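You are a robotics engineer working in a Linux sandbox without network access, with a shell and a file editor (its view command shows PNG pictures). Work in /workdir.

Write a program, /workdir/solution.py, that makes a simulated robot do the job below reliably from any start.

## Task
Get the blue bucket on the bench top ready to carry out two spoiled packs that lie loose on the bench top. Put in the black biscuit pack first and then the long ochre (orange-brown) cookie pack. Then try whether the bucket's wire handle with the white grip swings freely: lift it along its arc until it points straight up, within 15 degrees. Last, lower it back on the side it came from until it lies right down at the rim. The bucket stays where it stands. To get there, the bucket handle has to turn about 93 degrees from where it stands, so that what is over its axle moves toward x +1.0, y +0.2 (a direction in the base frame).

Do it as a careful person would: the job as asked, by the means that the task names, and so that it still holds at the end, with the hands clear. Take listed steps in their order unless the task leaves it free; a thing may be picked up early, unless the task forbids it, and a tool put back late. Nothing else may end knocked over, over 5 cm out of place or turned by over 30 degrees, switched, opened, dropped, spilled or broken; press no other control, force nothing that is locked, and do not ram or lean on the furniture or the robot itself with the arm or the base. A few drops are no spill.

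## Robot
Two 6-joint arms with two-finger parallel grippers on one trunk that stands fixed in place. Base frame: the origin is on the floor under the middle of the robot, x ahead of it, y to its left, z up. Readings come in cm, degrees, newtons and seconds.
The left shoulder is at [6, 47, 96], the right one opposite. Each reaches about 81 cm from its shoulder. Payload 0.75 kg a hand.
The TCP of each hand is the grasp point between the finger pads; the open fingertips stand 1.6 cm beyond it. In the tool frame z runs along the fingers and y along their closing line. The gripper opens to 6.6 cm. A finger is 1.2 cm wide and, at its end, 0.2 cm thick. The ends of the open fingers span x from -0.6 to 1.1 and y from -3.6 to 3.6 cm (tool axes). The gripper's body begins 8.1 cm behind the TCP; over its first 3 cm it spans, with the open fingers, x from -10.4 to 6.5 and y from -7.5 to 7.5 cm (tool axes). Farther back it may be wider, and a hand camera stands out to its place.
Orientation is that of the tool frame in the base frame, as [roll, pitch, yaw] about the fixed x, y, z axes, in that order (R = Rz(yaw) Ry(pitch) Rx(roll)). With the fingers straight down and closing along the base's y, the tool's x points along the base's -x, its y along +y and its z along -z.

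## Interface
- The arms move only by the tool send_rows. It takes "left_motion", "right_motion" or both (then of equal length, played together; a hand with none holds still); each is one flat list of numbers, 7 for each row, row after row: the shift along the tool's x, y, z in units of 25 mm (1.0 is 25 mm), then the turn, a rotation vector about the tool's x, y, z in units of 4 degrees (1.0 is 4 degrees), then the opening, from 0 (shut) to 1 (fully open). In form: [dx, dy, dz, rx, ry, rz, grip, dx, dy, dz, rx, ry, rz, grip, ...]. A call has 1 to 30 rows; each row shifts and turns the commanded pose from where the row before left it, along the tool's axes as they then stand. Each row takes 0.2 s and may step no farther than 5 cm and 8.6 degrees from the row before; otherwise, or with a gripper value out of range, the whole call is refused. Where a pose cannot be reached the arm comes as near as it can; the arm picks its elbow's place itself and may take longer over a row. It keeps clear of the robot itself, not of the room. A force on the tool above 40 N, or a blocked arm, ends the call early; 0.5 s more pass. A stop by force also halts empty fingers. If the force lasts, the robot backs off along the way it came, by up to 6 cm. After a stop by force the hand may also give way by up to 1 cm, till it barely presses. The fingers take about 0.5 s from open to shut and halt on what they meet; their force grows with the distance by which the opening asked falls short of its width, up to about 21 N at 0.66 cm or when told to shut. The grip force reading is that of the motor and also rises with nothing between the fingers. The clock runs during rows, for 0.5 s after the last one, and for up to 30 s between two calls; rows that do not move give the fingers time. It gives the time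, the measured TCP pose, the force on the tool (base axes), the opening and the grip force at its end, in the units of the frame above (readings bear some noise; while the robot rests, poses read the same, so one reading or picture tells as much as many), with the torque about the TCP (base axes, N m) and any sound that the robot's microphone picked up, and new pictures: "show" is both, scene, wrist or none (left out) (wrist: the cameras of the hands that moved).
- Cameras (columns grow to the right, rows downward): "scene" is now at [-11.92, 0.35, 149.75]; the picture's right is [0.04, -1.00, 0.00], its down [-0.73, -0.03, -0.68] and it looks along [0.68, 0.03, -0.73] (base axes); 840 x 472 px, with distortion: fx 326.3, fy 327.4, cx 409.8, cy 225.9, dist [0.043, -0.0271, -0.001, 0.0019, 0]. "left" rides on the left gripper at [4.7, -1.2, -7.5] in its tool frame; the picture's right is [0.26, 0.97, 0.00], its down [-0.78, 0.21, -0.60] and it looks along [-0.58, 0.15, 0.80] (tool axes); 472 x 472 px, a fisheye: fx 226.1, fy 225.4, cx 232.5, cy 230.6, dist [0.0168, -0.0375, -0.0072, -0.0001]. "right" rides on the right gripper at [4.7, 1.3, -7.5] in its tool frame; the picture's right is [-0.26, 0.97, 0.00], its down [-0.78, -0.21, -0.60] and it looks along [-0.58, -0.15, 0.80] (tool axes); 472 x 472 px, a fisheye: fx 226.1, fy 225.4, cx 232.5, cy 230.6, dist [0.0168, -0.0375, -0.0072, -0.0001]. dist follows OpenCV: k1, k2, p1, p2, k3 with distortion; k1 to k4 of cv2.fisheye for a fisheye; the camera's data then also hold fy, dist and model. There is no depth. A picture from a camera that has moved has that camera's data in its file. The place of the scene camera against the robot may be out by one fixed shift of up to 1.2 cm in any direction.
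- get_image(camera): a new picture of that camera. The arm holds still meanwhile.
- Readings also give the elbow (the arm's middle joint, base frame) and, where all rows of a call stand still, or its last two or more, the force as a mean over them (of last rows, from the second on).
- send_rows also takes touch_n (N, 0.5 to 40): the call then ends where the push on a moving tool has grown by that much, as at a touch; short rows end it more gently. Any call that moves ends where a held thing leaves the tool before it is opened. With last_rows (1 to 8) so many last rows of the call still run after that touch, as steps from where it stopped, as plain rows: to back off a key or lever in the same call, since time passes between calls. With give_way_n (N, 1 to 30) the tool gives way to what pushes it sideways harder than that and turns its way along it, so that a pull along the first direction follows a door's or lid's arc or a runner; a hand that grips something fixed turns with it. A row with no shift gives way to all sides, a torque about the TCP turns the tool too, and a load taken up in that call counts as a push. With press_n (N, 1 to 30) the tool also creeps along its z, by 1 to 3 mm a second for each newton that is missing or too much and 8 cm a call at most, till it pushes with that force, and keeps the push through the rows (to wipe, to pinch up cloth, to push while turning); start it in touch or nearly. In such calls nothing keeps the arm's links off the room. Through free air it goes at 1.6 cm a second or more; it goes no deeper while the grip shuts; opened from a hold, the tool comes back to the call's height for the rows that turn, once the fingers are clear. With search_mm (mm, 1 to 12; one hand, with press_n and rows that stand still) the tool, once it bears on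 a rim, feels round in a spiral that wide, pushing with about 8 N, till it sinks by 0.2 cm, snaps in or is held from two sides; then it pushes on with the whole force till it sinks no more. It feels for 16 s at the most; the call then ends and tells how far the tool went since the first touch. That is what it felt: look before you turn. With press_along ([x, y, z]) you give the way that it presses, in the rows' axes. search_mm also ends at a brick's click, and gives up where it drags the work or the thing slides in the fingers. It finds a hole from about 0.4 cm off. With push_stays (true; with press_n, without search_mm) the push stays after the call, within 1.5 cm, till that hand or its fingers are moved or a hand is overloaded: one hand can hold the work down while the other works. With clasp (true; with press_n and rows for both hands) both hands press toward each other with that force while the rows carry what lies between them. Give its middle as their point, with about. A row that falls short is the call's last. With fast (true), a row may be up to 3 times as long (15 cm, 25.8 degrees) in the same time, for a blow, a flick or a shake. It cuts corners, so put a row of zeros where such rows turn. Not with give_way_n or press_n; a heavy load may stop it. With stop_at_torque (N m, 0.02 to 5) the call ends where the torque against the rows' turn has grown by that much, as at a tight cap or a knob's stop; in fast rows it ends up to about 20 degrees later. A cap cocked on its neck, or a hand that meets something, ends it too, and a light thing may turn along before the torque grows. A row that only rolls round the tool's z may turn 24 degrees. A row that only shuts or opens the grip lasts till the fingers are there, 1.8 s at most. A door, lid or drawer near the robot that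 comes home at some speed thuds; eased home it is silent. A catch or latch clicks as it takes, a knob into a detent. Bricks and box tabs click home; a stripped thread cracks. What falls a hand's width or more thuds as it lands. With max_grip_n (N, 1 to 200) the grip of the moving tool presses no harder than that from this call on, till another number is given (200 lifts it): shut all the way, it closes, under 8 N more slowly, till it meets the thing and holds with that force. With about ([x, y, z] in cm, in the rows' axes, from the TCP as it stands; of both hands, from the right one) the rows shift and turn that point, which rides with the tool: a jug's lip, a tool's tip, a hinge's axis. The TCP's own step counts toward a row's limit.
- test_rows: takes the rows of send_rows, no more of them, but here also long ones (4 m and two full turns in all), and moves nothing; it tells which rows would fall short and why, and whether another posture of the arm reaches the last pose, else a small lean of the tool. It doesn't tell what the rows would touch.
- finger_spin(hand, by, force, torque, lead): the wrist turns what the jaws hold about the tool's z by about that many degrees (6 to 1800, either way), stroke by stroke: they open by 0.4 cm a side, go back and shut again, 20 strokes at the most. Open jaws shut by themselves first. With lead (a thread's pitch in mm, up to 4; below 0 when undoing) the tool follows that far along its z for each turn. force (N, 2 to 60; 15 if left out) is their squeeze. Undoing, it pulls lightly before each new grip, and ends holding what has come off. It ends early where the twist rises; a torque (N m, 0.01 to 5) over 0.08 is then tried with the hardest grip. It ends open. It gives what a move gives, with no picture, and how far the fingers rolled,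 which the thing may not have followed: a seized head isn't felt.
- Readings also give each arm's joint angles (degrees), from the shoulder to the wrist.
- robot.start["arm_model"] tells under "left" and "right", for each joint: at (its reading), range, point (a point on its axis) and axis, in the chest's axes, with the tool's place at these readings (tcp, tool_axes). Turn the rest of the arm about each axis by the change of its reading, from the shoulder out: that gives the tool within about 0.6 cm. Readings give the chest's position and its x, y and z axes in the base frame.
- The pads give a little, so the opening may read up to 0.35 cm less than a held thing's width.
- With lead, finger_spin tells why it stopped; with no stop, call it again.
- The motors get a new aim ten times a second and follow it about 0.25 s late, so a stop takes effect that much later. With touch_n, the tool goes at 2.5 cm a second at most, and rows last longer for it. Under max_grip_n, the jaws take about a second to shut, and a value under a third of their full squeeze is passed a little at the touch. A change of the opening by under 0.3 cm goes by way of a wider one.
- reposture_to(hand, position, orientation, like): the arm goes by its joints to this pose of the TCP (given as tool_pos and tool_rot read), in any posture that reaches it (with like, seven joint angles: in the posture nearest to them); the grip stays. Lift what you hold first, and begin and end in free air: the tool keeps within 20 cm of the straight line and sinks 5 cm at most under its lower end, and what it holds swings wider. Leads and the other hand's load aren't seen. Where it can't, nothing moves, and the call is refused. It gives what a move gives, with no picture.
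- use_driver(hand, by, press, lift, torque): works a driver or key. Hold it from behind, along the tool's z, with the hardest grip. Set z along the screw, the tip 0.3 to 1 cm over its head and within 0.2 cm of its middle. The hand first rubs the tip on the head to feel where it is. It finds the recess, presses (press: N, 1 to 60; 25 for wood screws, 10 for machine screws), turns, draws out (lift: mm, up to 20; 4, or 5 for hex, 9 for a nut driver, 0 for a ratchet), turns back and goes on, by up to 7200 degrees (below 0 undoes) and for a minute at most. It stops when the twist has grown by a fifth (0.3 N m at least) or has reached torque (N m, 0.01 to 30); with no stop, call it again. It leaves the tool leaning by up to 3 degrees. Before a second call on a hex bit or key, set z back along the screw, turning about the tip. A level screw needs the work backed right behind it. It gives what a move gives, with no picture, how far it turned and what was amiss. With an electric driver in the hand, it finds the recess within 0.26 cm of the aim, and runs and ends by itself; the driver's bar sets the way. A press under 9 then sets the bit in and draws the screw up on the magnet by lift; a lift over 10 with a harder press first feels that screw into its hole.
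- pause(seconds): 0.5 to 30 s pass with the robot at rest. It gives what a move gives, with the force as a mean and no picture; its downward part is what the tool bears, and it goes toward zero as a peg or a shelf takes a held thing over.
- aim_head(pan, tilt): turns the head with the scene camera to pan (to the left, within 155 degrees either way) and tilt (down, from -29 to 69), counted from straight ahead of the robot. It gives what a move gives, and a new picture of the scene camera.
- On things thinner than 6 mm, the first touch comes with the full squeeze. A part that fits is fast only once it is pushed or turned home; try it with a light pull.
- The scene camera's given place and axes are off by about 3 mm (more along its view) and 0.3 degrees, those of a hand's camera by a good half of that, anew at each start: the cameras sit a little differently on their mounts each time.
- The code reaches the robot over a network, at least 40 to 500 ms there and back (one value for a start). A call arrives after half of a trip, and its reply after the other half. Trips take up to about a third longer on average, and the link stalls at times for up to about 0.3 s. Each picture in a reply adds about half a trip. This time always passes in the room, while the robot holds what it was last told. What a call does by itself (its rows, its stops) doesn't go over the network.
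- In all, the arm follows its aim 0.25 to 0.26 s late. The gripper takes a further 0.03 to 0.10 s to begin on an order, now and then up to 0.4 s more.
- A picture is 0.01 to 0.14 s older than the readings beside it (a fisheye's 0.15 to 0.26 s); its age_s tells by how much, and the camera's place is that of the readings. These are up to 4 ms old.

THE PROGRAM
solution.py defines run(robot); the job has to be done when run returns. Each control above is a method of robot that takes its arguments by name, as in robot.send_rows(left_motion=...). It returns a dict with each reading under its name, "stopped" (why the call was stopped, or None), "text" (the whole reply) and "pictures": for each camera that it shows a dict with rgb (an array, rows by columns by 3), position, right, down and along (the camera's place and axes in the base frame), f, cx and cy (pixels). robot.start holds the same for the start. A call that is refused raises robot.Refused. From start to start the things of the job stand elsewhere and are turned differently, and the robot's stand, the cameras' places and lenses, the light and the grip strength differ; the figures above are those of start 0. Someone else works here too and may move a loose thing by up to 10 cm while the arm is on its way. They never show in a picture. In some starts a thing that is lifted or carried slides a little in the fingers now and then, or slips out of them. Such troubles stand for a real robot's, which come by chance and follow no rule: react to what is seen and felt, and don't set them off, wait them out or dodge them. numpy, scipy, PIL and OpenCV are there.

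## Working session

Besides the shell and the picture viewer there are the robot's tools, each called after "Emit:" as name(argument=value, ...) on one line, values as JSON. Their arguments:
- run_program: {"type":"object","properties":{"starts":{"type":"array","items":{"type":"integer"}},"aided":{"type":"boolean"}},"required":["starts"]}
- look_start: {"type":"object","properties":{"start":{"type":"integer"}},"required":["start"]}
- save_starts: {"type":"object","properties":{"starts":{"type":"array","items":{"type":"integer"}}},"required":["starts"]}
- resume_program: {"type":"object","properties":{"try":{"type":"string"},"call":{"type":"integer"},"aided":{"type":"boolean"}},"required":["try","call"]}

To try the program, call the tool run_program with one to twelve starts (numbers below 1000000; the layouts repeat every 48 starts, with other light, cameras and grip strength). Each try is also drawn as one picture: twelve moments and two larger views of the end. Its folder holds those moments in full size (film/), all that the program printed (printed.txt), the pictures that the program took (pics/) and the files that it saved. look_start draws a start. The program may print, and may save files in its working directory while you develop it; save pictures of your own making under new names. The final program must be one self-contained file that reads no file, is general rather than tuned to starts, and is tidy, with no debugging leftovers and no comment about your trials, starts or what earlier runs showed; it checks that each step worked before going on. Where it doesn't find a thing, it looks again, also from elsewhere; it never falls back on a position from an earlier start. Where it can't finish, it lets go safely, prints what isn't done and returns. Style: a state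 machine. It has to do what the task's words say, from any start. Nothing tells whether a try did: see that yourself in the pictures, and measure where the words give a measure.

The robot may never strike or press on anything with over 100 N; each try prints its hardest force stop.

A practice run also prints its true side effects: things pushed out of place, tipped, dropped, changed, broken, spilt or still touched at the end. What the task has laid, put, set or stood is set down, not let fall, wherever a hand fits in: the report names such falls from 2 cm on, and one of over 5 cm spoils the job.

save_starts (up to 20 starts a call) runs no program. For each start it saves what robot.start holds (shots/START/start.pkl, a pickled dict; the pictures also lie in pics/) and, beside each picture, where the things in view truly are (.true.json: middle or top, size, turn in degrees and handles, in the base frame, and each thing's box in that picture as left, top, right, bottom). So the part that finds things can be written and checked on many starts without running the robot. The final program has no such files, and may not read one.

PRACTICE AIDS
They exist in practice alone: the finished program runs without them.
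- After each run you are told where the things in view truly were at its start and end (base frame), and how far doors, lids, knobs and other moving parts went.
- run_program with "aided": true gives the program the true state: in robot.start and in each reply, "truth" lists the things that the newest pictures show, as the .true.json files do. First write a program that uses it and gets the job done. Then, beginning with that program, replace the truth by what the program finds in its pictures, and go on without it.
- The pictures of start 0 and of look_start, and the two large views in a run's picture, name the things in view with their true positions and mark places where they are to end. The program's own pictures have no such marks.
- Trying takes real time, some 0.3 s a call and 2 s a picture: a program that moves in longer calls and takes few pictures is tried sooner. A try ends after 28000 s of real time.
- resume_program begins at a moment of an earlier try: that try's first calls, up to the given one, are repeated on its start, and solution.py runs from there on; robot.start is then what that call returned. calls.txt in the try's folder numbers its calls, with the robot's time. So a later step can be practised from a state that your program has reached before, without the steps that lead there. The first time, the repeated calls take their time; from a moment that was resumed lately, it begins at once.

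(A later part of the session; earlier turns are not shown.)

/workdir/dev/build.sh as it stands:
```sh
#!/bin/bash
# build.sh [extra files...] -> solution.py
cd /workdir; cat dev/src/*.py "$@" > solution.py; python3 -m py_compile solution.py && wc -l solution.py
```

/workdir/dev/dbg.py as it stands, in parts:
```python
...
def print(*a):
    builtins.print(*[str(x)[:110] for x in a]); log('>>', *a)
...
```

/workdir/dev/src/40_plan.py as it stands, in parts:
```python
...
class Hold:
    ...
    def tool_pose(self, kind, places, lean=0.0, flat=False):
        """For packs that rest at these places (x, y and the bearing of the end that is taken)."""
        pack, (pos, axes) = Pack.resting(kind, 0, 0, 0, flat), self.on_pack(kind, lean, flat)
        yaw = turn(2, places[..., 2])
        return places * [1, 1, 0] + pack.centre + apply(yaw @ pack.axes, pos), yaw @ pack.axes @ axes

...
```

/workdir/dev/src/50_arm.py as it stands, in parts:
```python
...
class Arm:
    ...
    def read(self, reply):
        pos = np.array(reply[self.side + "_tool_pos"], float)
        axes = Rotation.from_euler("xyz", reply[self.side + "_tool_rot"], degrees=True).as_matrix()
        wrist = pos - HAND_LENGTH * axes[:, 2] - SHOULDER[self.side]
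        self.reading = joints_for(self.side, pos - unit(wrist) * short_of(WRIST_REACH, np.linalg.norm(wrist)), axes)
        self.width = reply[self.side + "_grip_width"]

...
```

```bash
cd /workdir && cp solution.py dev/solution_054.py && python3 dev/lg2.py 054 && grep -h "release at" runs/054_start*/log.txt | cut -c1-120
```

```text
start75 | r(4,62)4.5T | err0.2,z-0.1 | l(4,62)3.7T | err0.3,z1.9 | SW r -1 [-34., -20., -1., 4.] | P 0 T 0.36 out -0.10 | P 5 T 0.51 out 0.11
start76 | r(4.5,50)5.3T | err0.2,z-0.2 | l(0,90)3.4T | err0.1,z2.2 | SW l -1 [29., 0., -0., -0.] | P 0 T 0.36 out -0.10 | P 5 T 0.51 out 0.08 | stage 4 tilt [-0. -0.] err 0.6 w 0.34 0.51
start79 | r(0,90)4.9F | err0.2,z-0.1 | l(4,62)4.6T | err0.2,z-0.5 | l(4,62)4.4T | err3.0,z3.3 | SW l 1 [50., 46., -7., -7.] | P 0 T 0.36 out -0.03 | P 5 T 0.51 out -0.01 | P 5 T 0.36 out -0.04
start80 | r(4.5,50)5.2T | err0.2,z-0.1 | l(2.5,70)3.2T | >> grasp: the ochre cookie pack is not between the fingers | l(2.5,70)3.2T | err0.2,z0.7 | SW l -1 [30., 9., -3., -3.] | P 0 T 0.36 out -0.01 | P 5 T 0.51 out 0.09
start81 | r(3.5,75)3.8T | >> grasp: the black biscuit pack is not between the fingers | r(3.5,75)3.8T | err0.6,z0.9 | l(5,40)5.2T | err0.9,z1.7 | SW r -1 [28., 4., 1., 1.] | P 0 T 0.36 out 0.02 | stage 5 tilt [-0.8 1.4] err 0.2 w 0.33 0.36 | P 5 T 0.51 out 0.13
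start83 | r(4.5,50)5.2T | err0.4,z-0.1 | l(0,90)4.8F | err0.1,z-0.1 | r(4.5,50)4.6T | err1.0,z1.1 | SW l 1 [38., 32., -6., -2.] | P 0 T 0.36 out -0.05 | P 5 T 0.51 out -0.01
   release at [34.04  0.6  93.75] err [ 0.02 -0.19 -0.15] w 2.09 planned COM [35.66  3.3  90.52]
   release at [33.    1.52 96.7 ] err [-0.2  -0.25  1.93] w 2.58 planned COM [36.17  1.06 94.04]
   release at [33.74  6.3  95.1 ] err [ 0.11 -0.12 -0.25] w 2.16 planned COM [35.22  9.02 91.22]
   release at [35.08  8.02 95.52] err [0.13 0.05 2.16] w 2.06 planned COM [34.95  8.04 94.38]
   release at [28.51 -4.72 90.84] err [ 0.22 -0.02 -0.06] w 2.21 planned COM [28.51 -4.72 88.74]
   release at [48.18 10.45 93.59] err [-0.06  0.22 -0.54] w 2.24 planned COM [50.49  8.44 90.27]
   release at [53.08  8.7  98.18] err [ 2.79 -1.21  3.31] w 2.08 planned COM [51.8   5.92 95.36]
   release at [35.51  4.8  94.99] err [ 0.23 -0.06 -0.13] w 2.22 planned COM [37.24  7.55 91.23]
   release at [36.24  4.29 93.56] err [-0.08 -0.2   0.65] w 2.58 planned COM [38.11  4.93 91.64]
   release at [40.55 -8.11 93.6 ] err [0.29 0.53 0.87] w 1.96 planned COM [42.63 -5.75 91.01]
   release at [40.62 -4.89 97.79] err [-0.81 -0.49  1.74] w 2.62 planned COM [42.89 -7.97 94.38]
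   release at [49.23 -6.61 94.96] err [-0.2  -0.31 -0.15] w 2.18 planned COM [51.65 -4.49 91.18]
   release at [31.95 12.95 89.38] err [-0.06  0.07 -0.12] w 2.63 planned COM [31.96 12.96 88.23]
   release at [51.19 -7.32 96.42] err [0.72 0.62 1.08] w 2.29 planned COM [52.2  -4.1  93.23]
```

View /workdir/runs/054_start83/film.png

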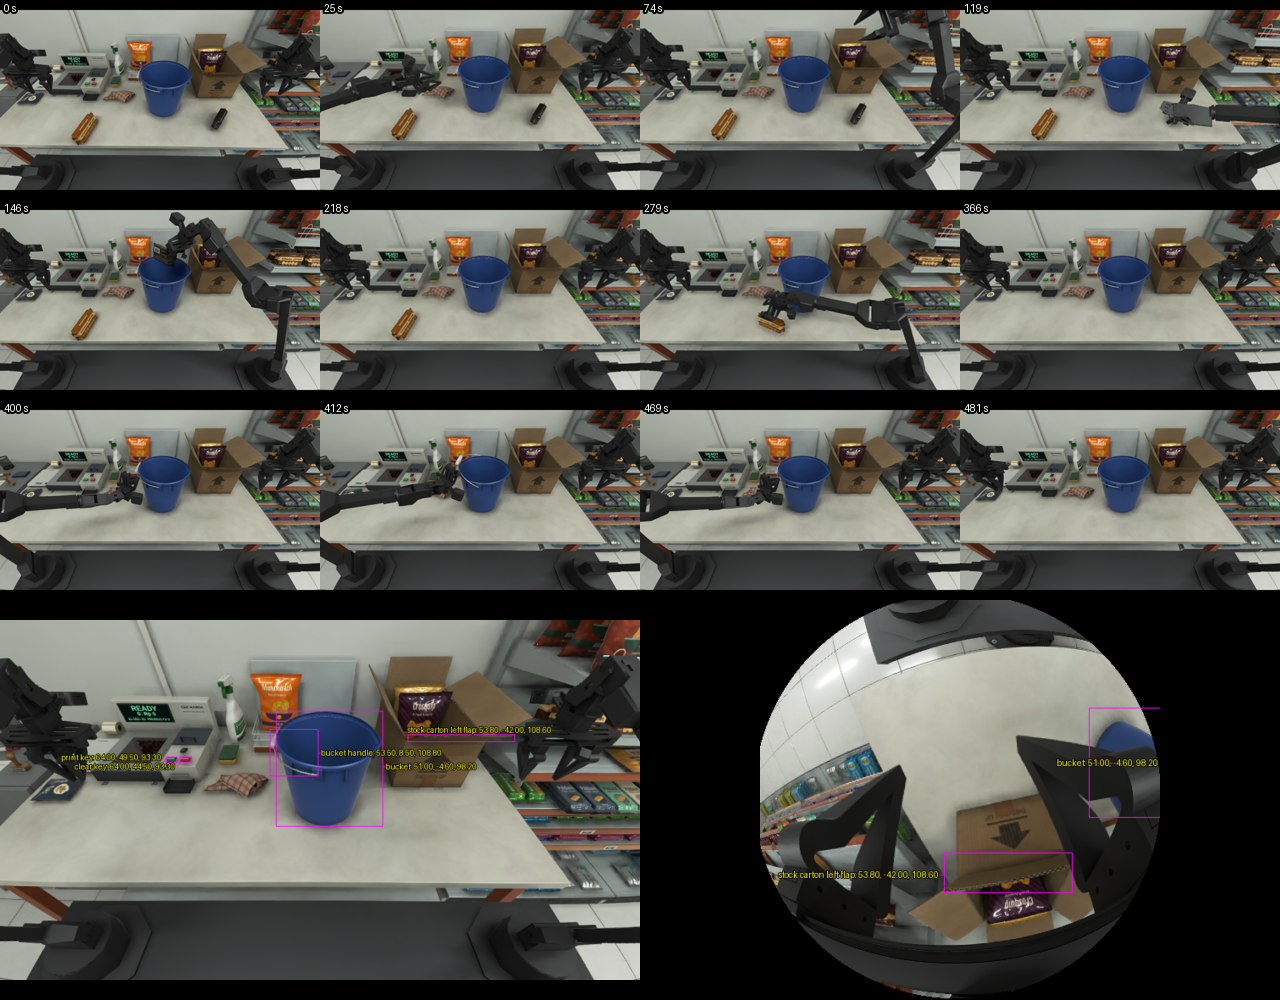

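```bash
cd /workdir && cat runs/054_start79/log.txt | cut -c1-170 | sed -n 12,60p; cat dev/t62.py
```

```text
grasp t139 cpu1 r [ 28.4 -29.5  95.7] w 2.26 
   release at [28.51 -4.72 90.84] err [ 0.22 -0.02 -0.06] w 2.21 planned COM [28.51 -4.72 88.74]
set_down t157 cpu0 r [28.1 -4.8 99.7] w 6.58 
choose t40 cpu2 l [ 30.3  47.2 115.4] w 6.6 ('left', Hold(offset=4, slope=62, camera_down=True), 4.6, True)
   seen (array([28.84, -4.41]), 114, np.False_)
reach t176 cpu3 l [ 28.5  -6.3 101.6] w 6.6 (array([28.84, -4.41]), 114, np.False_)
   share 0.90
   share 0.87
   share 0.74
   shut 2.26 24.9 [27.3  -0.95 90.99]
grasp t199 cpu1 l [27.2 -0.6 95.7] w 2.26 
   release at [48.18 10.45 93.59] err [-0.06  0.22 -0.54] w 2.24 planned COM [50.49  8.44 90.27]
put_in t233 cpu4 l [ 46.6  11.5 123.8] w 6.58 
>> The black biscuit pack is in the bucket.
check_bucket t241 cpu2 l [ 52.    7.5 116.1] w 6.58 (array([49.89,  8.73]), 136)
locate t251 cpu2 l [ 30.3  47.1 115.8] w 6.58 (array([31.85, 47.43]), 104, np.False_)
choose t251 cpu16 l [ 30.3  47.1 115.8] w 6.58 ('left', Hold(offset=4, slope=62, camera_down=True), 4.4, True)
   seen (array([32.5 , 48.07]), 103, np.False_)
reach t275 cpu1 l [ 32.   46.1 101.4] w 6.58 (array([32.5 , 48.07]), 103, np.False_)
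   share 0.82
   share 0.77
   share 0.64
   shut 2.55 7.4 [31.54 51.75 89.42]
grasp t299 cpu1 l [31.5 52.1 94.6] w 2.39 
   release at [53.08  8.7  98.18] err [ 2.79 -1.21  3.31] w 2.08 planned COM [51.8   5.92 95.36]
put_in t335 cpu3 l [ 52.   11.1 123.3] w 6.6 
>> The ochre cookie pack is in the bucket.
check_bucket t339 cpu0 l [ 52.2   7.6 116.3] w 6.6 (array([50.88,  5.65]), -128)
plan_swing t369 cpu9 l [ 59.   27.1 109.5] w 1.74 ('left', 1, array([50., 46., -7., -7.]), Bucket(foot=array([50.42,  8.26, 85.  ]), yaw=np.float64(6.0)))
   shut 0.34 25.3 [ 56.66  22.48 109.24]
   pinch_at 0 True bite 0.36 out -0.03
pinch t385 cpu1 l [ 56.7  22.5 109.2] w 0.34 
pass_rim t400 cpu2 l [ 55.9  22.3 113.3] w 0.96 
   shut 0.31 25.2 [ 48.61  20.64 117.89]
>> The handle swings up freely.
raise_handle t415 cpu0 l [ 48.6  20.7 118. ] w 0.94 
   shut 0.36 25.0 [ 55.94  22.28 112.73]
   pinch_at 5 True bite 0.51 out -0.01
   shut 0.34 25.7 [ 55.84  22.4  112.95]
   pinch_at 5 True bite 0.36 out -0.04
lower_handle t486 cpu2 l [ 57.3  27.3 109.4] w 1.69 
check_handle t496 cpu2 l [ 30.2  47.1 115.9] w 1.69 
>> The handle lies at the rim again. All is done.
import pickle,sys,numpy as np
exec(open('/workdir/dev/load.py').read())
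np.set_printoptions(precision=1,suppress=True,linewidth=200)
L=pickle.load(open(f'runs/{sys.argv[1]}/dbg.pkl','rb'))
for side,t,q,c,f,st,w in L['reads']:
    if float(sys.argv[2])<=t<=float(sys.argv[3]): p,a=tool_pose(side,q); print(side[0],t,'q',q,'p',p,'z',a[:,2].round(2),'F',f,'w',w,st)
```

```bash
cd /workdir && python3 dev/t62.py 054_start79 305 340; python3 - <<'EOF'
import pickle,numpy as np
exec(open('/workdir/dev/load.py').read())
np.set_printoptions(precision=1,suppress=True,linewidth=200)
L=pickle.load(open('runs/054_start79/dbg.pkl','rb'))
for side,t,q,c,f,st,w in L['reads']:
    if 310<=t<=336: print(t,'cmd(before)',c,tool_pose(side,c)[0])
EOF
ls runs/054_start79/pics | sed -n 1,200p | tr '\n' ' ' | cut -c1-1500; awk '$2>305 && $2<345' runs/054_start79/calls.txt | cut -c1-140
```

```text
l 305.6 q [  2.5   7.3  46.2 -12.1  83.4  99.4] p [ 53.4  44.9 128.6] z [ 0.7 -0.2 -0.7] F [-17.0, 0.0, -20.4] w 2.31 None
l 309.6 q [-37.5  26.1  32.7  -0.1  74.4  97.4] p [ 52.6  11.2 122.2] z [ 0.6 -0.5 -0.7] F [-19.6, 16.4, -20.4] w 2.26 None
l 315.6 q [-38.3  40.2  43.5  -0.6  76.6  98.8] p [53.3  9.3 99.5] z [ 0.3 -0.2 -0.9] F [-4.6, 4.9, 2.4] w 2.16 None
l 318.6 q [-38.9  39.6  49.3  -0.7  78.8  98.9] p [51.  10.4 96.4] z [ 0.2 -0.1 -1. ] F [10.8, -8.3, 2.8] w 2.08 None
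l 320.8 q [-38.2  41.6  43.2  -1.2  75.9  97.6] p [53.5  9.  98.3] z [ 0.2 -0.2 -0.9] F [-21.8, 16.4, -6.9] w 2.08 None
l 326.6 q [-38.2  41.8  42.4  -1.2  75.8  97.6] p [53.8  8.9 98.6] z [ 0.2 -0.2 -0.9] F [0.0, -0.6, 3.9] w 5.12 None
l 328.0 q [-38.2  41.9  43.   -1.5  75.3  97.6] p [53.7  8.8 98.2] z [ 0.2 -0.2 -0.9] F [-8.7, 4.5, -2.3] w 6.6 None
l 331.8 q [-38.4  36.6  38.5   0.7  77.   98.3] p [ 53.9   9.3 106.5] z [ 0.4 -0.3 -0.9] F [18.1, -14.4, 6.4] w 6.6 None
l 334.6 q [-37.5  25.3  32.    0.   74.2  97.4] p [ 52.4  11.4 123.6] z [ 0.6 -0.5 -0.7] F [18.8, -15.3, 15.2] w 6.6 None
l 338.1 q [-43.9  31.2  34.   12.4  74.1 165.6] p [ 52.6   7.9 116.4] z [ 0.6 -0.3 -0.7] F [-2.7, 4.4, 0.1] w 6.6 None
l 339.2 q [-43.9  31.1  34.1  12.5  74.1 165.6] p [ 52.6   7.9 116.4] z [ 0.6 -0.3 -0.7] F [-7.8, 8.7, -5.6] w 6.6 None
315.6 cmd(before) [-37.7  25.8  32.1  -0.4  74.   97.4] [ 52.4  11.  123. ]
318.6 cmd(before) [-38.7  40.   43.4  -0.9  76.4  98.6] [53.1  8.9 99.8]
320.8 cmd(before) [-39.2  38.1  49.3  -1.1  79.4  99.2] [50.5 10.2 97.8]
326.6 cmd(before) [-38.3  41.2  42.6  -1.5  75.3  97.5] [53.8  8.7 99.2]
328.0 cmd(before) [-38.3  41.2  42.6  -1.5  75.3  97.5] [53.8  8.7 99.2]
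331.8 cmd(before) [-38.3  41.2  42.6  -1.5  75.3  97.5] [53.8  8.7 99.2]
334.6 cmd(before) [-38.5  33.6  39.    0.5  76.3  97.9] [ 53.5   9.5 109.5]
000_left.json 000_left.png 000_right.json 000_right.png 000_scene.json 000_scene.png 001_scene.json 001_scene.png 005_left.json 005_left.png 009_left.json 009_left.png 015_left.json 015_left.png 019_left.json 019_left.png 026_right.json 026_right.png 030_right.json 030_right.png 034_right.json 034_right.png 038_right.json 038_right.png 041_scene.json 041_scene.png 047_right.json 047_right.png 052_right.json 052_right.png 056_right.json 056_right.png 061_right.json 061_right.png 083_left.json 083_left.png 090_left.json 090_left.png 094_left.json 094_left.png 099_left.json 099_left.png 105_scene.json 105_scene.png 116_left.json 116_left.png 119_scene.json 119_scene.png 124_left.json 124_left.png 129_left.json 129_left.png 133_left.json 133_left.png 137_left.json 137_left.png 144_scene.json 144_scene.png 155_left.json 155_left.png 159_scene.json 159_scene.png 163_scene.json 163_scene.png 164_scene.json 164_scene.png 166_left.json 166_left.png 167_scene.json 167_scene.png 178_scene.json 178_scene.png 180_scene.json 180_scene.png 182_scene.json 182_scene.png 184_scene.json 184_scene.png 186_scene.json 186_scene.png 223_scene.json 223_scene.png 225_scene.json 225_scene.png 249_scene.json 249_scene.png 251_scene.json 251_scene.png 253_scene.json 253_scene.png 255_scene.json 255_scene.png 257_scene.json 257_scene.png 262_scene.json 262_scene.png 
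114 305.6 s send_rows
115 309.6 s send_rows
116 310.7 s aim_head
117 315.6 s send_rows
118 318.6 s send_rows
119 320.8 s send_rows
120 326.6 s send_rows
121 328.0 s send_rows
122 331.8 s send_rows
123 334.6 s send_rows
124 338.1 s send_rows
125 339.2 s pause
126 339.2 s get_image
```

```bash
cd /workdir && dev/build.sh && awk 'length>120' solution.py | wc -l && python3 -m pyflakes solution.py 2>&1 | head; grep -n "#" solution.py | cut -c1-170; grep -n -i -E "start [0-9]|trial|earlier|practice|debug|truth|open\(|pickle|todo" solution.py | cut -c1-150; sed -n 1,19p solution.py
```

```text
1899 solution.py
0
python3.13: No module named pyflakes
22:# ---------------------------------------------------------------- geometry
96:# ---------------------------------------------------------------- the arms' kinematics and shape
101:# Waist, shoulder, elbow, forearm roll, wrist pitch, wrist roll: kept off the stops and the singular postures.
114:# One finger, with y counted from its tip's inner face.
212:# ---------------------------------------------------------------- cameras
269:# ---------------------------------------------------------------- the things on the bench
285:# What stands at the back of the bench and beside it, from the middle of the carton's front foot.
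286:FIXTURES = (Box.between((0, -12.2, 0), (36, 12.2, 20)),                                          # carton
287:            Box(np.array([-4.7, 0, 23.4]), turn(1, 38.0), np.array([11.8, 24.4, 0.6])),          # its front flap
288:            Box(np.array([18, 16.1, 24.7]), turn(0, 51.0), np.array([36, 12.3, 0.6])),           # its left flap
289:            Box.between((-12, -90, -40), (50, -24, 70)),                                         # shelf
290:            Box.between((13, 22, 0), (45, 82, 32)),                                              # rack and bottle
291:            Box.between((-2, 58, 0), (13, 80, 3.5)),                                             # cloth
292:            Box.between((-4, 83.5, 0), (2, 93.5, 1.5)),                                          # tray
293:            Box.between((2, 81, 0), (40, 135, 23)))                                              # till
421:# ---------------------------------------------------------------- pictures
587:# ---------------------------------------------------------------- the bucket as the yardstick
692:# ---------------------------------------------------------------- finding the other things
734:        # Its shadow may be as dark as the pack, but is smooth, while its rim, print and glints are sharp.
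845:# ---------------------------------------------------------------- planning
991:# More ways to take a pack that is only to be stood elsewhere, for where there is little room.
1166:# ---------------------------------------------------------------- planning the handle's swing
1169:# How far the fingertips reach past the wire's middle as they pinch it at the rim, and how much farther above it.
1171:# Heights of the wire over the rim at which the hand stops and corrects itself while it passes there.
1267:# ---------------------------------------------------------------- moving the arms
1417:# ---------------------------------------------------------------- the job as a state machine
1461:    # ---- looking round
1541:    # ---- the packs
1662:        # A pack that is pressed onto something would spring away as the fingers open, and could catch on them.
1694:    # ---- the handle
1831:    # ---- when something goes wrong
762:    def cost(trials):
763:        return [-covered(weights, cam, Pack.resting(kind, *trial, flat).outline())[0] for trial in trials]
852:    """The cheapest vector that a cloud of trials finds as it drifts and shrinks, and its cost."""
857:        trials = rng.multivariate_normal(mean, cov, count, method="eigh")
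858:        trials[0] = best
859:        costs = np.nan_to_num(cost(trials), nan=1e6)
860:        elite = trials[np.argsort(costs)[:count // 6]]
1401:    def ease_open(self, opening):
1653:        self.arm.ease_open(self.kind.thickness + 0.6)
"""Put the black pack and then the ochre pack into the blue bucket, and swing its handle up and back.

Lengths are in cm and angles in degrees, in the robot's base frame unless said otherwise.
"""
from dataclasses import dataclass, replace
from itertools import chain

import cv2
import numpy as np
from scipy.ndimage import binary_fill_holes, map_coordinates
from scipy.optimize import least_squares
from scipy.spatial.transform import Rotation

UP = np.array([0.0, 0.0, 1.0])
BENCH_Z = 85.0


class Trouble(Exception):
    """A step did not work."""
```

```bash
cd /workdir && cat dev/src/20_things.py dev/src/37_find.py
```

```text
# ---------------------------------------------------------------- the things on the bench

@dataclass(frozen=True, eq=False)
class Box:
    centre: np.ndarray
    axes: np.ndarray
    size: np.ndarray

    @classmethod
    def between(cls, low, high):
        return cls((np.array(low) + high) / 2, np.eye(3), np.array(high, float) - low)

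    def distance(self, p):
        return box_distance((p - self.centre) @ self.axes, -self.size / 2, self.size / 2)


# What stands at the back of the bench and beside it, from the middle of the carton's front foot.
FIXTURES = (Box.between((0, -12.2, 0), (36, 12.2, 20)),                                          # carton
            Box(np.array([-4.7, 0, 23.4]), turn(1, 38.0), np.array([11.8, 24.4, 0.6])),          # its front flap
            Box(np.array([18, 16.1, 24.7]), turn(0, 51.0), np.array([36, 12.3, 0.6])),           # its left flap
            Box.between((-12, -90, -40), (50, -24, 70)),                                         # shelf
            Box.between((13, 22, 0), (45, 82, 32)),                                              # rack and bottle
            Box.between((-2, 58, 0), (13, 80, 3.5)),                                             # cloth
            Box.between((-4, 83.5, 0), (2, 93.5, 1.5)),                                          # tray
            Box.between((2, 81, 0), (40, 135, 23)))                                              # till
BENCH_FRONT, BENCH_RIGHT = -36.7, -26.0

FLOOR_Z, AXLE_Z, RIM_Z = BENCH_Z + 0.6, BENCH_Z + 24.5, BENCH_Z + 26.5
FOOT_RADIUS, WALL_SLOPE, RIM_RADIUS, WIRE_RADIUS = 10.3, 0.11, 13.9, 14.6
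REST_LIFT, GRIP_SPAN = -3.0, 17.0


@dataclass(frozen=True, eq=False)
class Bucket:
    """Its foot's middle, and the bearing of the side on which the handle rests."""
    foot: np.ndarray
    yaw: float

    @property
    def axle(self):
        return self.foot + (AXLE_Z - BENCH_Z) * UP

    def handle_axes(self, lift):
        """Towards the grip, along the axle and the way the grip moves, with the handle lifted from level."""
        return turn(2, self.yaw) @ turn(1, -np.asarray(lift, float))

    def wire(self, along, lift):
        """The point of the wire that lies this many degrees from the middle of the grip."""
        return self.axle + apply(self.handle_axes(lift), WIRE_RADIUS * heading(along))

    def polar(self, p):
        return np.hypot(p[..., 0] - self.foot[0], p[..., 1] - self.foot[1]), p[..., 2]

    def outside(self, p):
        """Distance from the bucket taken as a solid, without the handle."""
        r, z = self.polar(p)
        over = z - RIM_Z
        wall = r - FOOT_RADIUS - WALL_SLOPE * (np.minimum(z, RIM_Z) - BENCH_Z)
        body = np.hypot(np.maximum(wall, 0), np.maximum(over, 0)) + np.minimum(np.maximum(wall, over), 0)
        return np.minimum(body, np.hypot(r - RIM_RADIUS + 0.5, over + 0.55) - 0.55)

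    def inside(self, p):
        """Distance from the wall and the rim for what is in the bucket or over it."""
        r, z = self.polar(p)
        over = z - RIM_Z
        wall = FOOT_RADIUS - 0.35 + WALL_SLOPE * (np.minimum(z, RIM_Z) - BENCH_Z) - r
        return np.hypot(np.maximum(wall, 0), np.maximum(over, 0)) + np.minimum(np.maximum(wall, over), 0)


@dataclass(frozen=True)
class Kind:
    """A pack's size, the height at which to take it as it stands on the bench, and the grip (N) that it bears."""
    name: str
    length: float
    thickness: float
    width: float
    grasp_height: float
    grip: float


BLACK = Kind("black biscuit pack", 15.6, 4.0, 7.6, 5.9, 200)
OCHRE = Kind("ochre cookie pack", 17.0, 4.5, 6.7, 4.5, 9)


@dataclass(frozen=True, eq=False)
class Pack:
    """Its axes run along its length, its thickness and its width."""
    kind: Kind
    centre: np.ndarray
    axes: np.ndarray

    @classmethod
    def resting(cls, kind, x, y, yaw, flat=False):
        """On the bench, on its narrow side or flat."""
        height = kind.thickness if flat else kind.width
        return cls(kind, np.array([x, y, BENCH_Z + height / 2]), turn(2, yaw) @ turn(0, 90.0 * flat))

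    @property
    def flat(self):
        return abs(self.axes[2, 1]) > 0.7

    @property
    def yaw(self):
        return bearing(self.axes[:, 0])

    @property
    def box(self):
        return Box(self.centre, self.axes, np.array([self.kind.length, self.kind.thickness, self.kind.width]))

    def outline(self):
        """Points on the wrapper: a rounded body and a crimped fin at each end."""
        k = self.kind
        ring = heading(np.arange(22.5, 360, 45))[:, [2, 0, 1]] * [0, k.thickness / 1.9, k.width / 1.9]
        body = [ring + [x, 0, 0] for x in np.linspace(-1, 1, 5) * (k.length / 2 - 1.6)]
        fins = [[(x * (k.length / 2 - 0.4), 0, z * k.width / 2.3) for x in (-1, 1) for z in (-1, 0, 1)]]
        return self.centre + np.vstack(body + fins) @ self.axes.T

    def seen_from(self, origin, axes):
        return Pack(self.kind, (self.centre - origin) @ axes, axes.T @ self.axes)

    def moved_to(self, origin, axes):
        return Pack(self.kind, origin + axes @ self.centre, axes @ self.axes)


@dataclass(frozen=True, eq=False)
class World:
    """What the arms have to keep off."""
    bucket: Bucket
    carton: np.ndarray
    packs: tuple = ()

    def without(self, kind):
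        return replace(self, packs=tuple(p for p in self.packs if p.kind is not kind))

    def including(self, pack):
        return replace(self, packs=self.without(pack.kind).packs + (pack,))

    def around(self, p):
        """Distance from all but the bench top and the bucket, less a margin for where the fixtures stand."""
        d = [box.distance(p - self.carton) - 1.0 for box in FIXTURES] + [k.box.distance(p) for k in self.packs]
        return np.min(d, 0)

    def clearance(self, p):
        r, z = self.bucket.polar(p)
        handle = np.hypot(r - WIRE_RADIUS, z - AXLE_Z + 0.5) - 1.0
        return np.min([self.around(p), self.bucket.outside(p), handle], 0)

    def on_bench(self, p):
        """How far points lie within the front and the right edge of the bench top."""
        return np.minimum(p[..., 0] - self.carton[0] - BENCH_FRONT, p[..., 1] - self.carton[1] - BENCH_RIGHT)


# ---------------------------------------------------------------- finding the other things

FINGERTIP_OUTLINE = np.array([(1.54, 4.47, -1.34), (0.85, 3.4, 1.66), (-0.04, 3.3, 1.66), (-0.72, 3.48, -0.34)])


def mount_shift(views):
    """How far a hand's camera sits from its given place, from where the open fingertips show in its pictures."""
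    light, cam = np.max([view.colour.mean(-1) for view in views], 0), views[0].cam

    def cost(shifts):
        total = 0.0
        for side in (1, -1):
            corners = FINGERTIP_OUTLINE * [1, side, 1]
            points = between(corners[:-1], corners[1:], 12)[:, 1:-1].reshape(-1, 3)
            ahead = points + 0.1 * np.repeat(np.diff(corners, axis=0), 10, 0)
            outward = unit(project(cam, ahead) - project(cam, points))[:, ::-1] * [-side, side]
            outer, inner = (sample(light, project(cam, points - shifts[:, None]) + k * outward) for k in (1.2, -1.2))
            total = total + ((inner - outer) / (inner + outer + 0.1)).mean(-1)
        return total

    return search(cost, np.zeros(3), 0.22, rounds=16, count=150)[0]


def find_carton(view, cam):
    """The middle of the carton's front foot: where there is cardboard above and bench around. Or None."""
    level, warmth, hue = tones(view)
    card = (warmth > 0.13) & (warmth < 0.38) & (hue > 0.33) & (level < 0.75)
    bench = (np.abs(warmth) < 0.09) & (level > 0.45)
    signs = (card.astype(np.float32) - bench) * ~view.hidden
    inner = np.vstack([box_edges((0, -11.5, 0.7), (0, 11.5, 10), 1.0), box_edges((1, 12.2, 1), (12, 12.2, 8), 1.5)])
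    outer = np.vstack([box_edges((-2.5, -13, 0), (-1, 13, 0), 1.0), box_edges((0, -13.6, 0), (0, -13, 5), 0.7),
                       box_edges((0, 13.3, 0), (12, 14.5, 0), 1.5)])
    feet = np.stack(np.meshgrid(np.arange(45, 85, 0.8), np.arange(-70, -15, 0.8), [BENCH_Z]), -1).reshape(-1, 1, 3)
    fit = sample(signs, project(cam, feet + inner)).mean(-1) - sample(signs, project(cam, feet + outer)).mean(-1)
    return feet[fit.argmax(), 0] if fit.max() > 0.8 else None


def pack_masks(kind, view, cam, world):
    """The pixels that show the pack, and those that tell nothing: sheen, deep shadow, and the dark beyond the bench."""
    level, warmth, hue = tones(view)
    hidden, reach = view.hidden, 6 if view.name == "scene" else 14
    if kind is BLACK:
        # Its shadow may be as dark as the pack, but is smooth, while its rim, print and glints are sharp.
        grey, sharp = (warmth > -0.08) & (warmth < 0.18), np.hypot(*np.gradient(np.log(level + 0.05))) > 0.1
        sharp = cv2.erode(closed(sharp | (level < 0.27), 2), disc(2)) > 0
        core = grey & (level < 0.27) & (warmth < 0.14)
        likely, doubtful = grey & sharp, (warmth > -0.08) & (level < 0.33)
        rows, columns = np.indices(level.shape)
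        beyond_bench = world.on_bench(on_level(cam, np.dstack([columns, rows]), BENCH_Z)) < 1
        hidden = hidden | beyond_bench & (sharp | (level < 0.33))
    else:
        orange = (hue > 0.33) & (hue < 0.8)
        core, likely, doubtful = (orange & (warmth > least) for least in (0.4, 0.22, 0.12))
    near = (cv2.dilate((core & ~hidden).astype(np.uint8), disc(reach)) > 0) & ~hidden
    return binary_fill_holes(opened(closed(likely & near, 3))), doubtful & near | hidden


def covered(weights, cam, points):
    """The sum of the weights within the outline of the points, and the number of pixels there."""
    corners = cv2.convexHull(project(cam, points).astype(np.float32))[:, 0]
    low = np.clip(np.floor(corners.min(0)).astype(int), 0, np.array(weights.shape[::-1]) - 1)
    high = np.maximum(corners.max(0).astype(int), low) + 2
    patch = weights[low[1]:high[1], low[0]:high[0]]
    inside = np.zeros(patch.shape, np.uint8)
    cv2.fillConvexPoly(inside, np.round(16 * (corners - low)).astype(np.int32), 1, shift=4)
    return patch[inside > 0].sum(), cv2.contourArea(corners) + 1


def fit_pack(kind, weights, cam, near, flat):
    """The place and turn at which a standing or a flat pack covers the most weight, and that weight."""
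    def cost(trials):
        return [-covered(weights, cam, Pack.resting(kind, *trial, flat).outline())[0] for trial in trials]

    starts = [(*near[:2], yaw) for yaw in range(0, 180, 15)]
    found, price = search(cost, starts[np.argmin(cost(starts))], (1.2, 1.2, 10), rounds=12, count=48)
    return Pack.resting(kind, *found, flat), -price


def find_pack(kind, view, cam, world, before=None):
    """The pack as it rests on the open bench, or None. One that was seen before is sought near there."""
    mask, neutral = pack_masks(kind, view, cam, world)
    _, labels, stats, middles = cv2.connectedComponentsWithStats(mask.astype(np.uint8))
    places = on_level(cam, middles, BENCH_Z + 3.5)
    areas = stats[:, cv2.CC_STAT_AREA] * (np.linalg.norm(places - cam["position"], axis=1) / cam["f"]) ** 2
    plausible = ((world.on_bench(places) > -1) & (replace(world, packs=()).clearance(places - 2.5 * UP) > -1)
                 & (areas > 20) & (areas < 500) & (places[:, 0] < world.carton[0] + 20) & (places[:, 1] < 68))
    bucket = silhouette(cam, world.bucket.foot + np.vstack(bucket_parts(0.0))) > 0
    best, best_fit = None, 0.22
    for blob in np.flatnonzero(plausible[1:]) + 1:
        behind = np.linalg.norm((places[blob] - cam["position"])[:2]) > world.bucket.polar(cam["position"])[0]
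        weights = np.where(mask, 1.0, (neutral | bucket & behind) - 1.0)
        fits = [fit_pack(kind, weights, cam, places[blob], flat) for flat in (False, True)]
        pack, total = fits[int(fits[1][1] > 1.12 * fits[0][1])]
        inside, area = covered(labels == blob, cam, pack.outline())
        fit = (total - 0.5 * min(stats[blob, cv2.CC_STAT_AREA] - inside, area)) / area
        if before is not None:
            fit -= 0.04 * short_of(11, np.linalg.norm(pack.centre - before.centre))
        if fit > best_fit:
            best, best_fit = pack, fit
    return best


def pack_share(pack, view, cam, world):
    """How much of what should be the pack in a picture has its colour."""
    mask, neutral = pack_masks(pack.kind, view, cam, world)
    return covered(mask, cam, pack.outline())[0] / (covered(mask | ~neutral, cam, pack.outline())[0] + 1)


def find_in_bucket(kind, view, cam, bucket):
    """The pack as it lies in the bucket, seen from over its mouth and taken to be flat on the floor; or None."""
    red, _, blue = np.moveaxis(cv2.GaussianBlur(view.colour, (0, 0), 1.3), -1, 0)
    warmth = (red - blue) / (red + blue + 0.025)
    rows, columns = np.nonzero((warmth > (-0.14 if kind is BLACK else 0.35)) & ~view.hidden)
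    pixels = np.column_stack([columns, rows])
    places, mouth = on_level(cam, pixels, FLOOR_Z + 5), on_level(cam, pixels, RIM_Z)
    places = places[(bucket.inside(places) > 0) & (bucket.inside(mouth) > 1.5)]
    if len(places) * (np.linalg.norm(cam["position"] - bucket.foot - 5 * UP) / cam["f"]) ** 2 < 15:
        return None
    middle = places.mean(0)
    length = np.linalg.svd(places - middle, full_matrices=False)[2][0]
    pack = Pack.resting(kind, *middle[:2], bearing(length), flat=True)
    return replace(pack, centre=pack.centre + (FLOOR_Z - BENCH_Z) * UP)


def bucket_has_moved(view, cam, bucket):
    """Whether much blue shows next to where the bucket should be. An arm in front of it does not matter."""
    outline = silhouette(cam, bucket.foot + np.vstack(bucket_parts(bucket.yaw)))
    blue = blobs_within(blue_mask(view), cv2.dilate(outline, disc(45)), least=500)
    return (blue & (cv2.dilate(outline, disc(4)) == 0)).sum() > 0.03 * outline.sum()


def bucket_tilt(view, cam, bucket):
    """The level rotation vector by which the bucket is tipped over the edge of its foot; 0 if it is hidden."""
    def misses(guess, scale):
        rotation = from_rotvec([*guess[2:], 0])
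        foot = bucket.foot + [*guess[:2], FOOT_RADIUS * np.hypot(*rotation[2, :2])] - cam["position"]
        r = np.minimum(*(beyond(rays, foot + part @ rotation.T) for part in parts)) * cam["f"] / scale
        return np.concatenate([np.sign(r) * np.sqrt(np.log1p(r * r)), guess * [1, 1, 0.4, 0.4]])

    parts, found = bucket_parts(bucket.yaw), np.zeros(4)
    region = cv2.dilate(silhouette(cam, bucket.foot + np.vstack(parts)), disc(20))
    rays = edge_rays(view, blobs_within(blue_mask(view), region))
    for scale in (5.0, 2.0, 0.8) if len(rays) > 50 else ():
        found = least_squares(misses, found, args=(scale,), max_nfev=20).x
    return found[2:]


def handle_rests(view, cam, bucket):
    """Whether the picture speaks for the handle lying on its own side, rather than standing or lying opposite."""
    contrast, shown = handle_contrast(view, cam, bucket, np.linspace(REST_LIFT, 180 - REST_LIFT, 5))
    return ((contrast - 0.35) * shown).sum(-1).argmax() == 0
```

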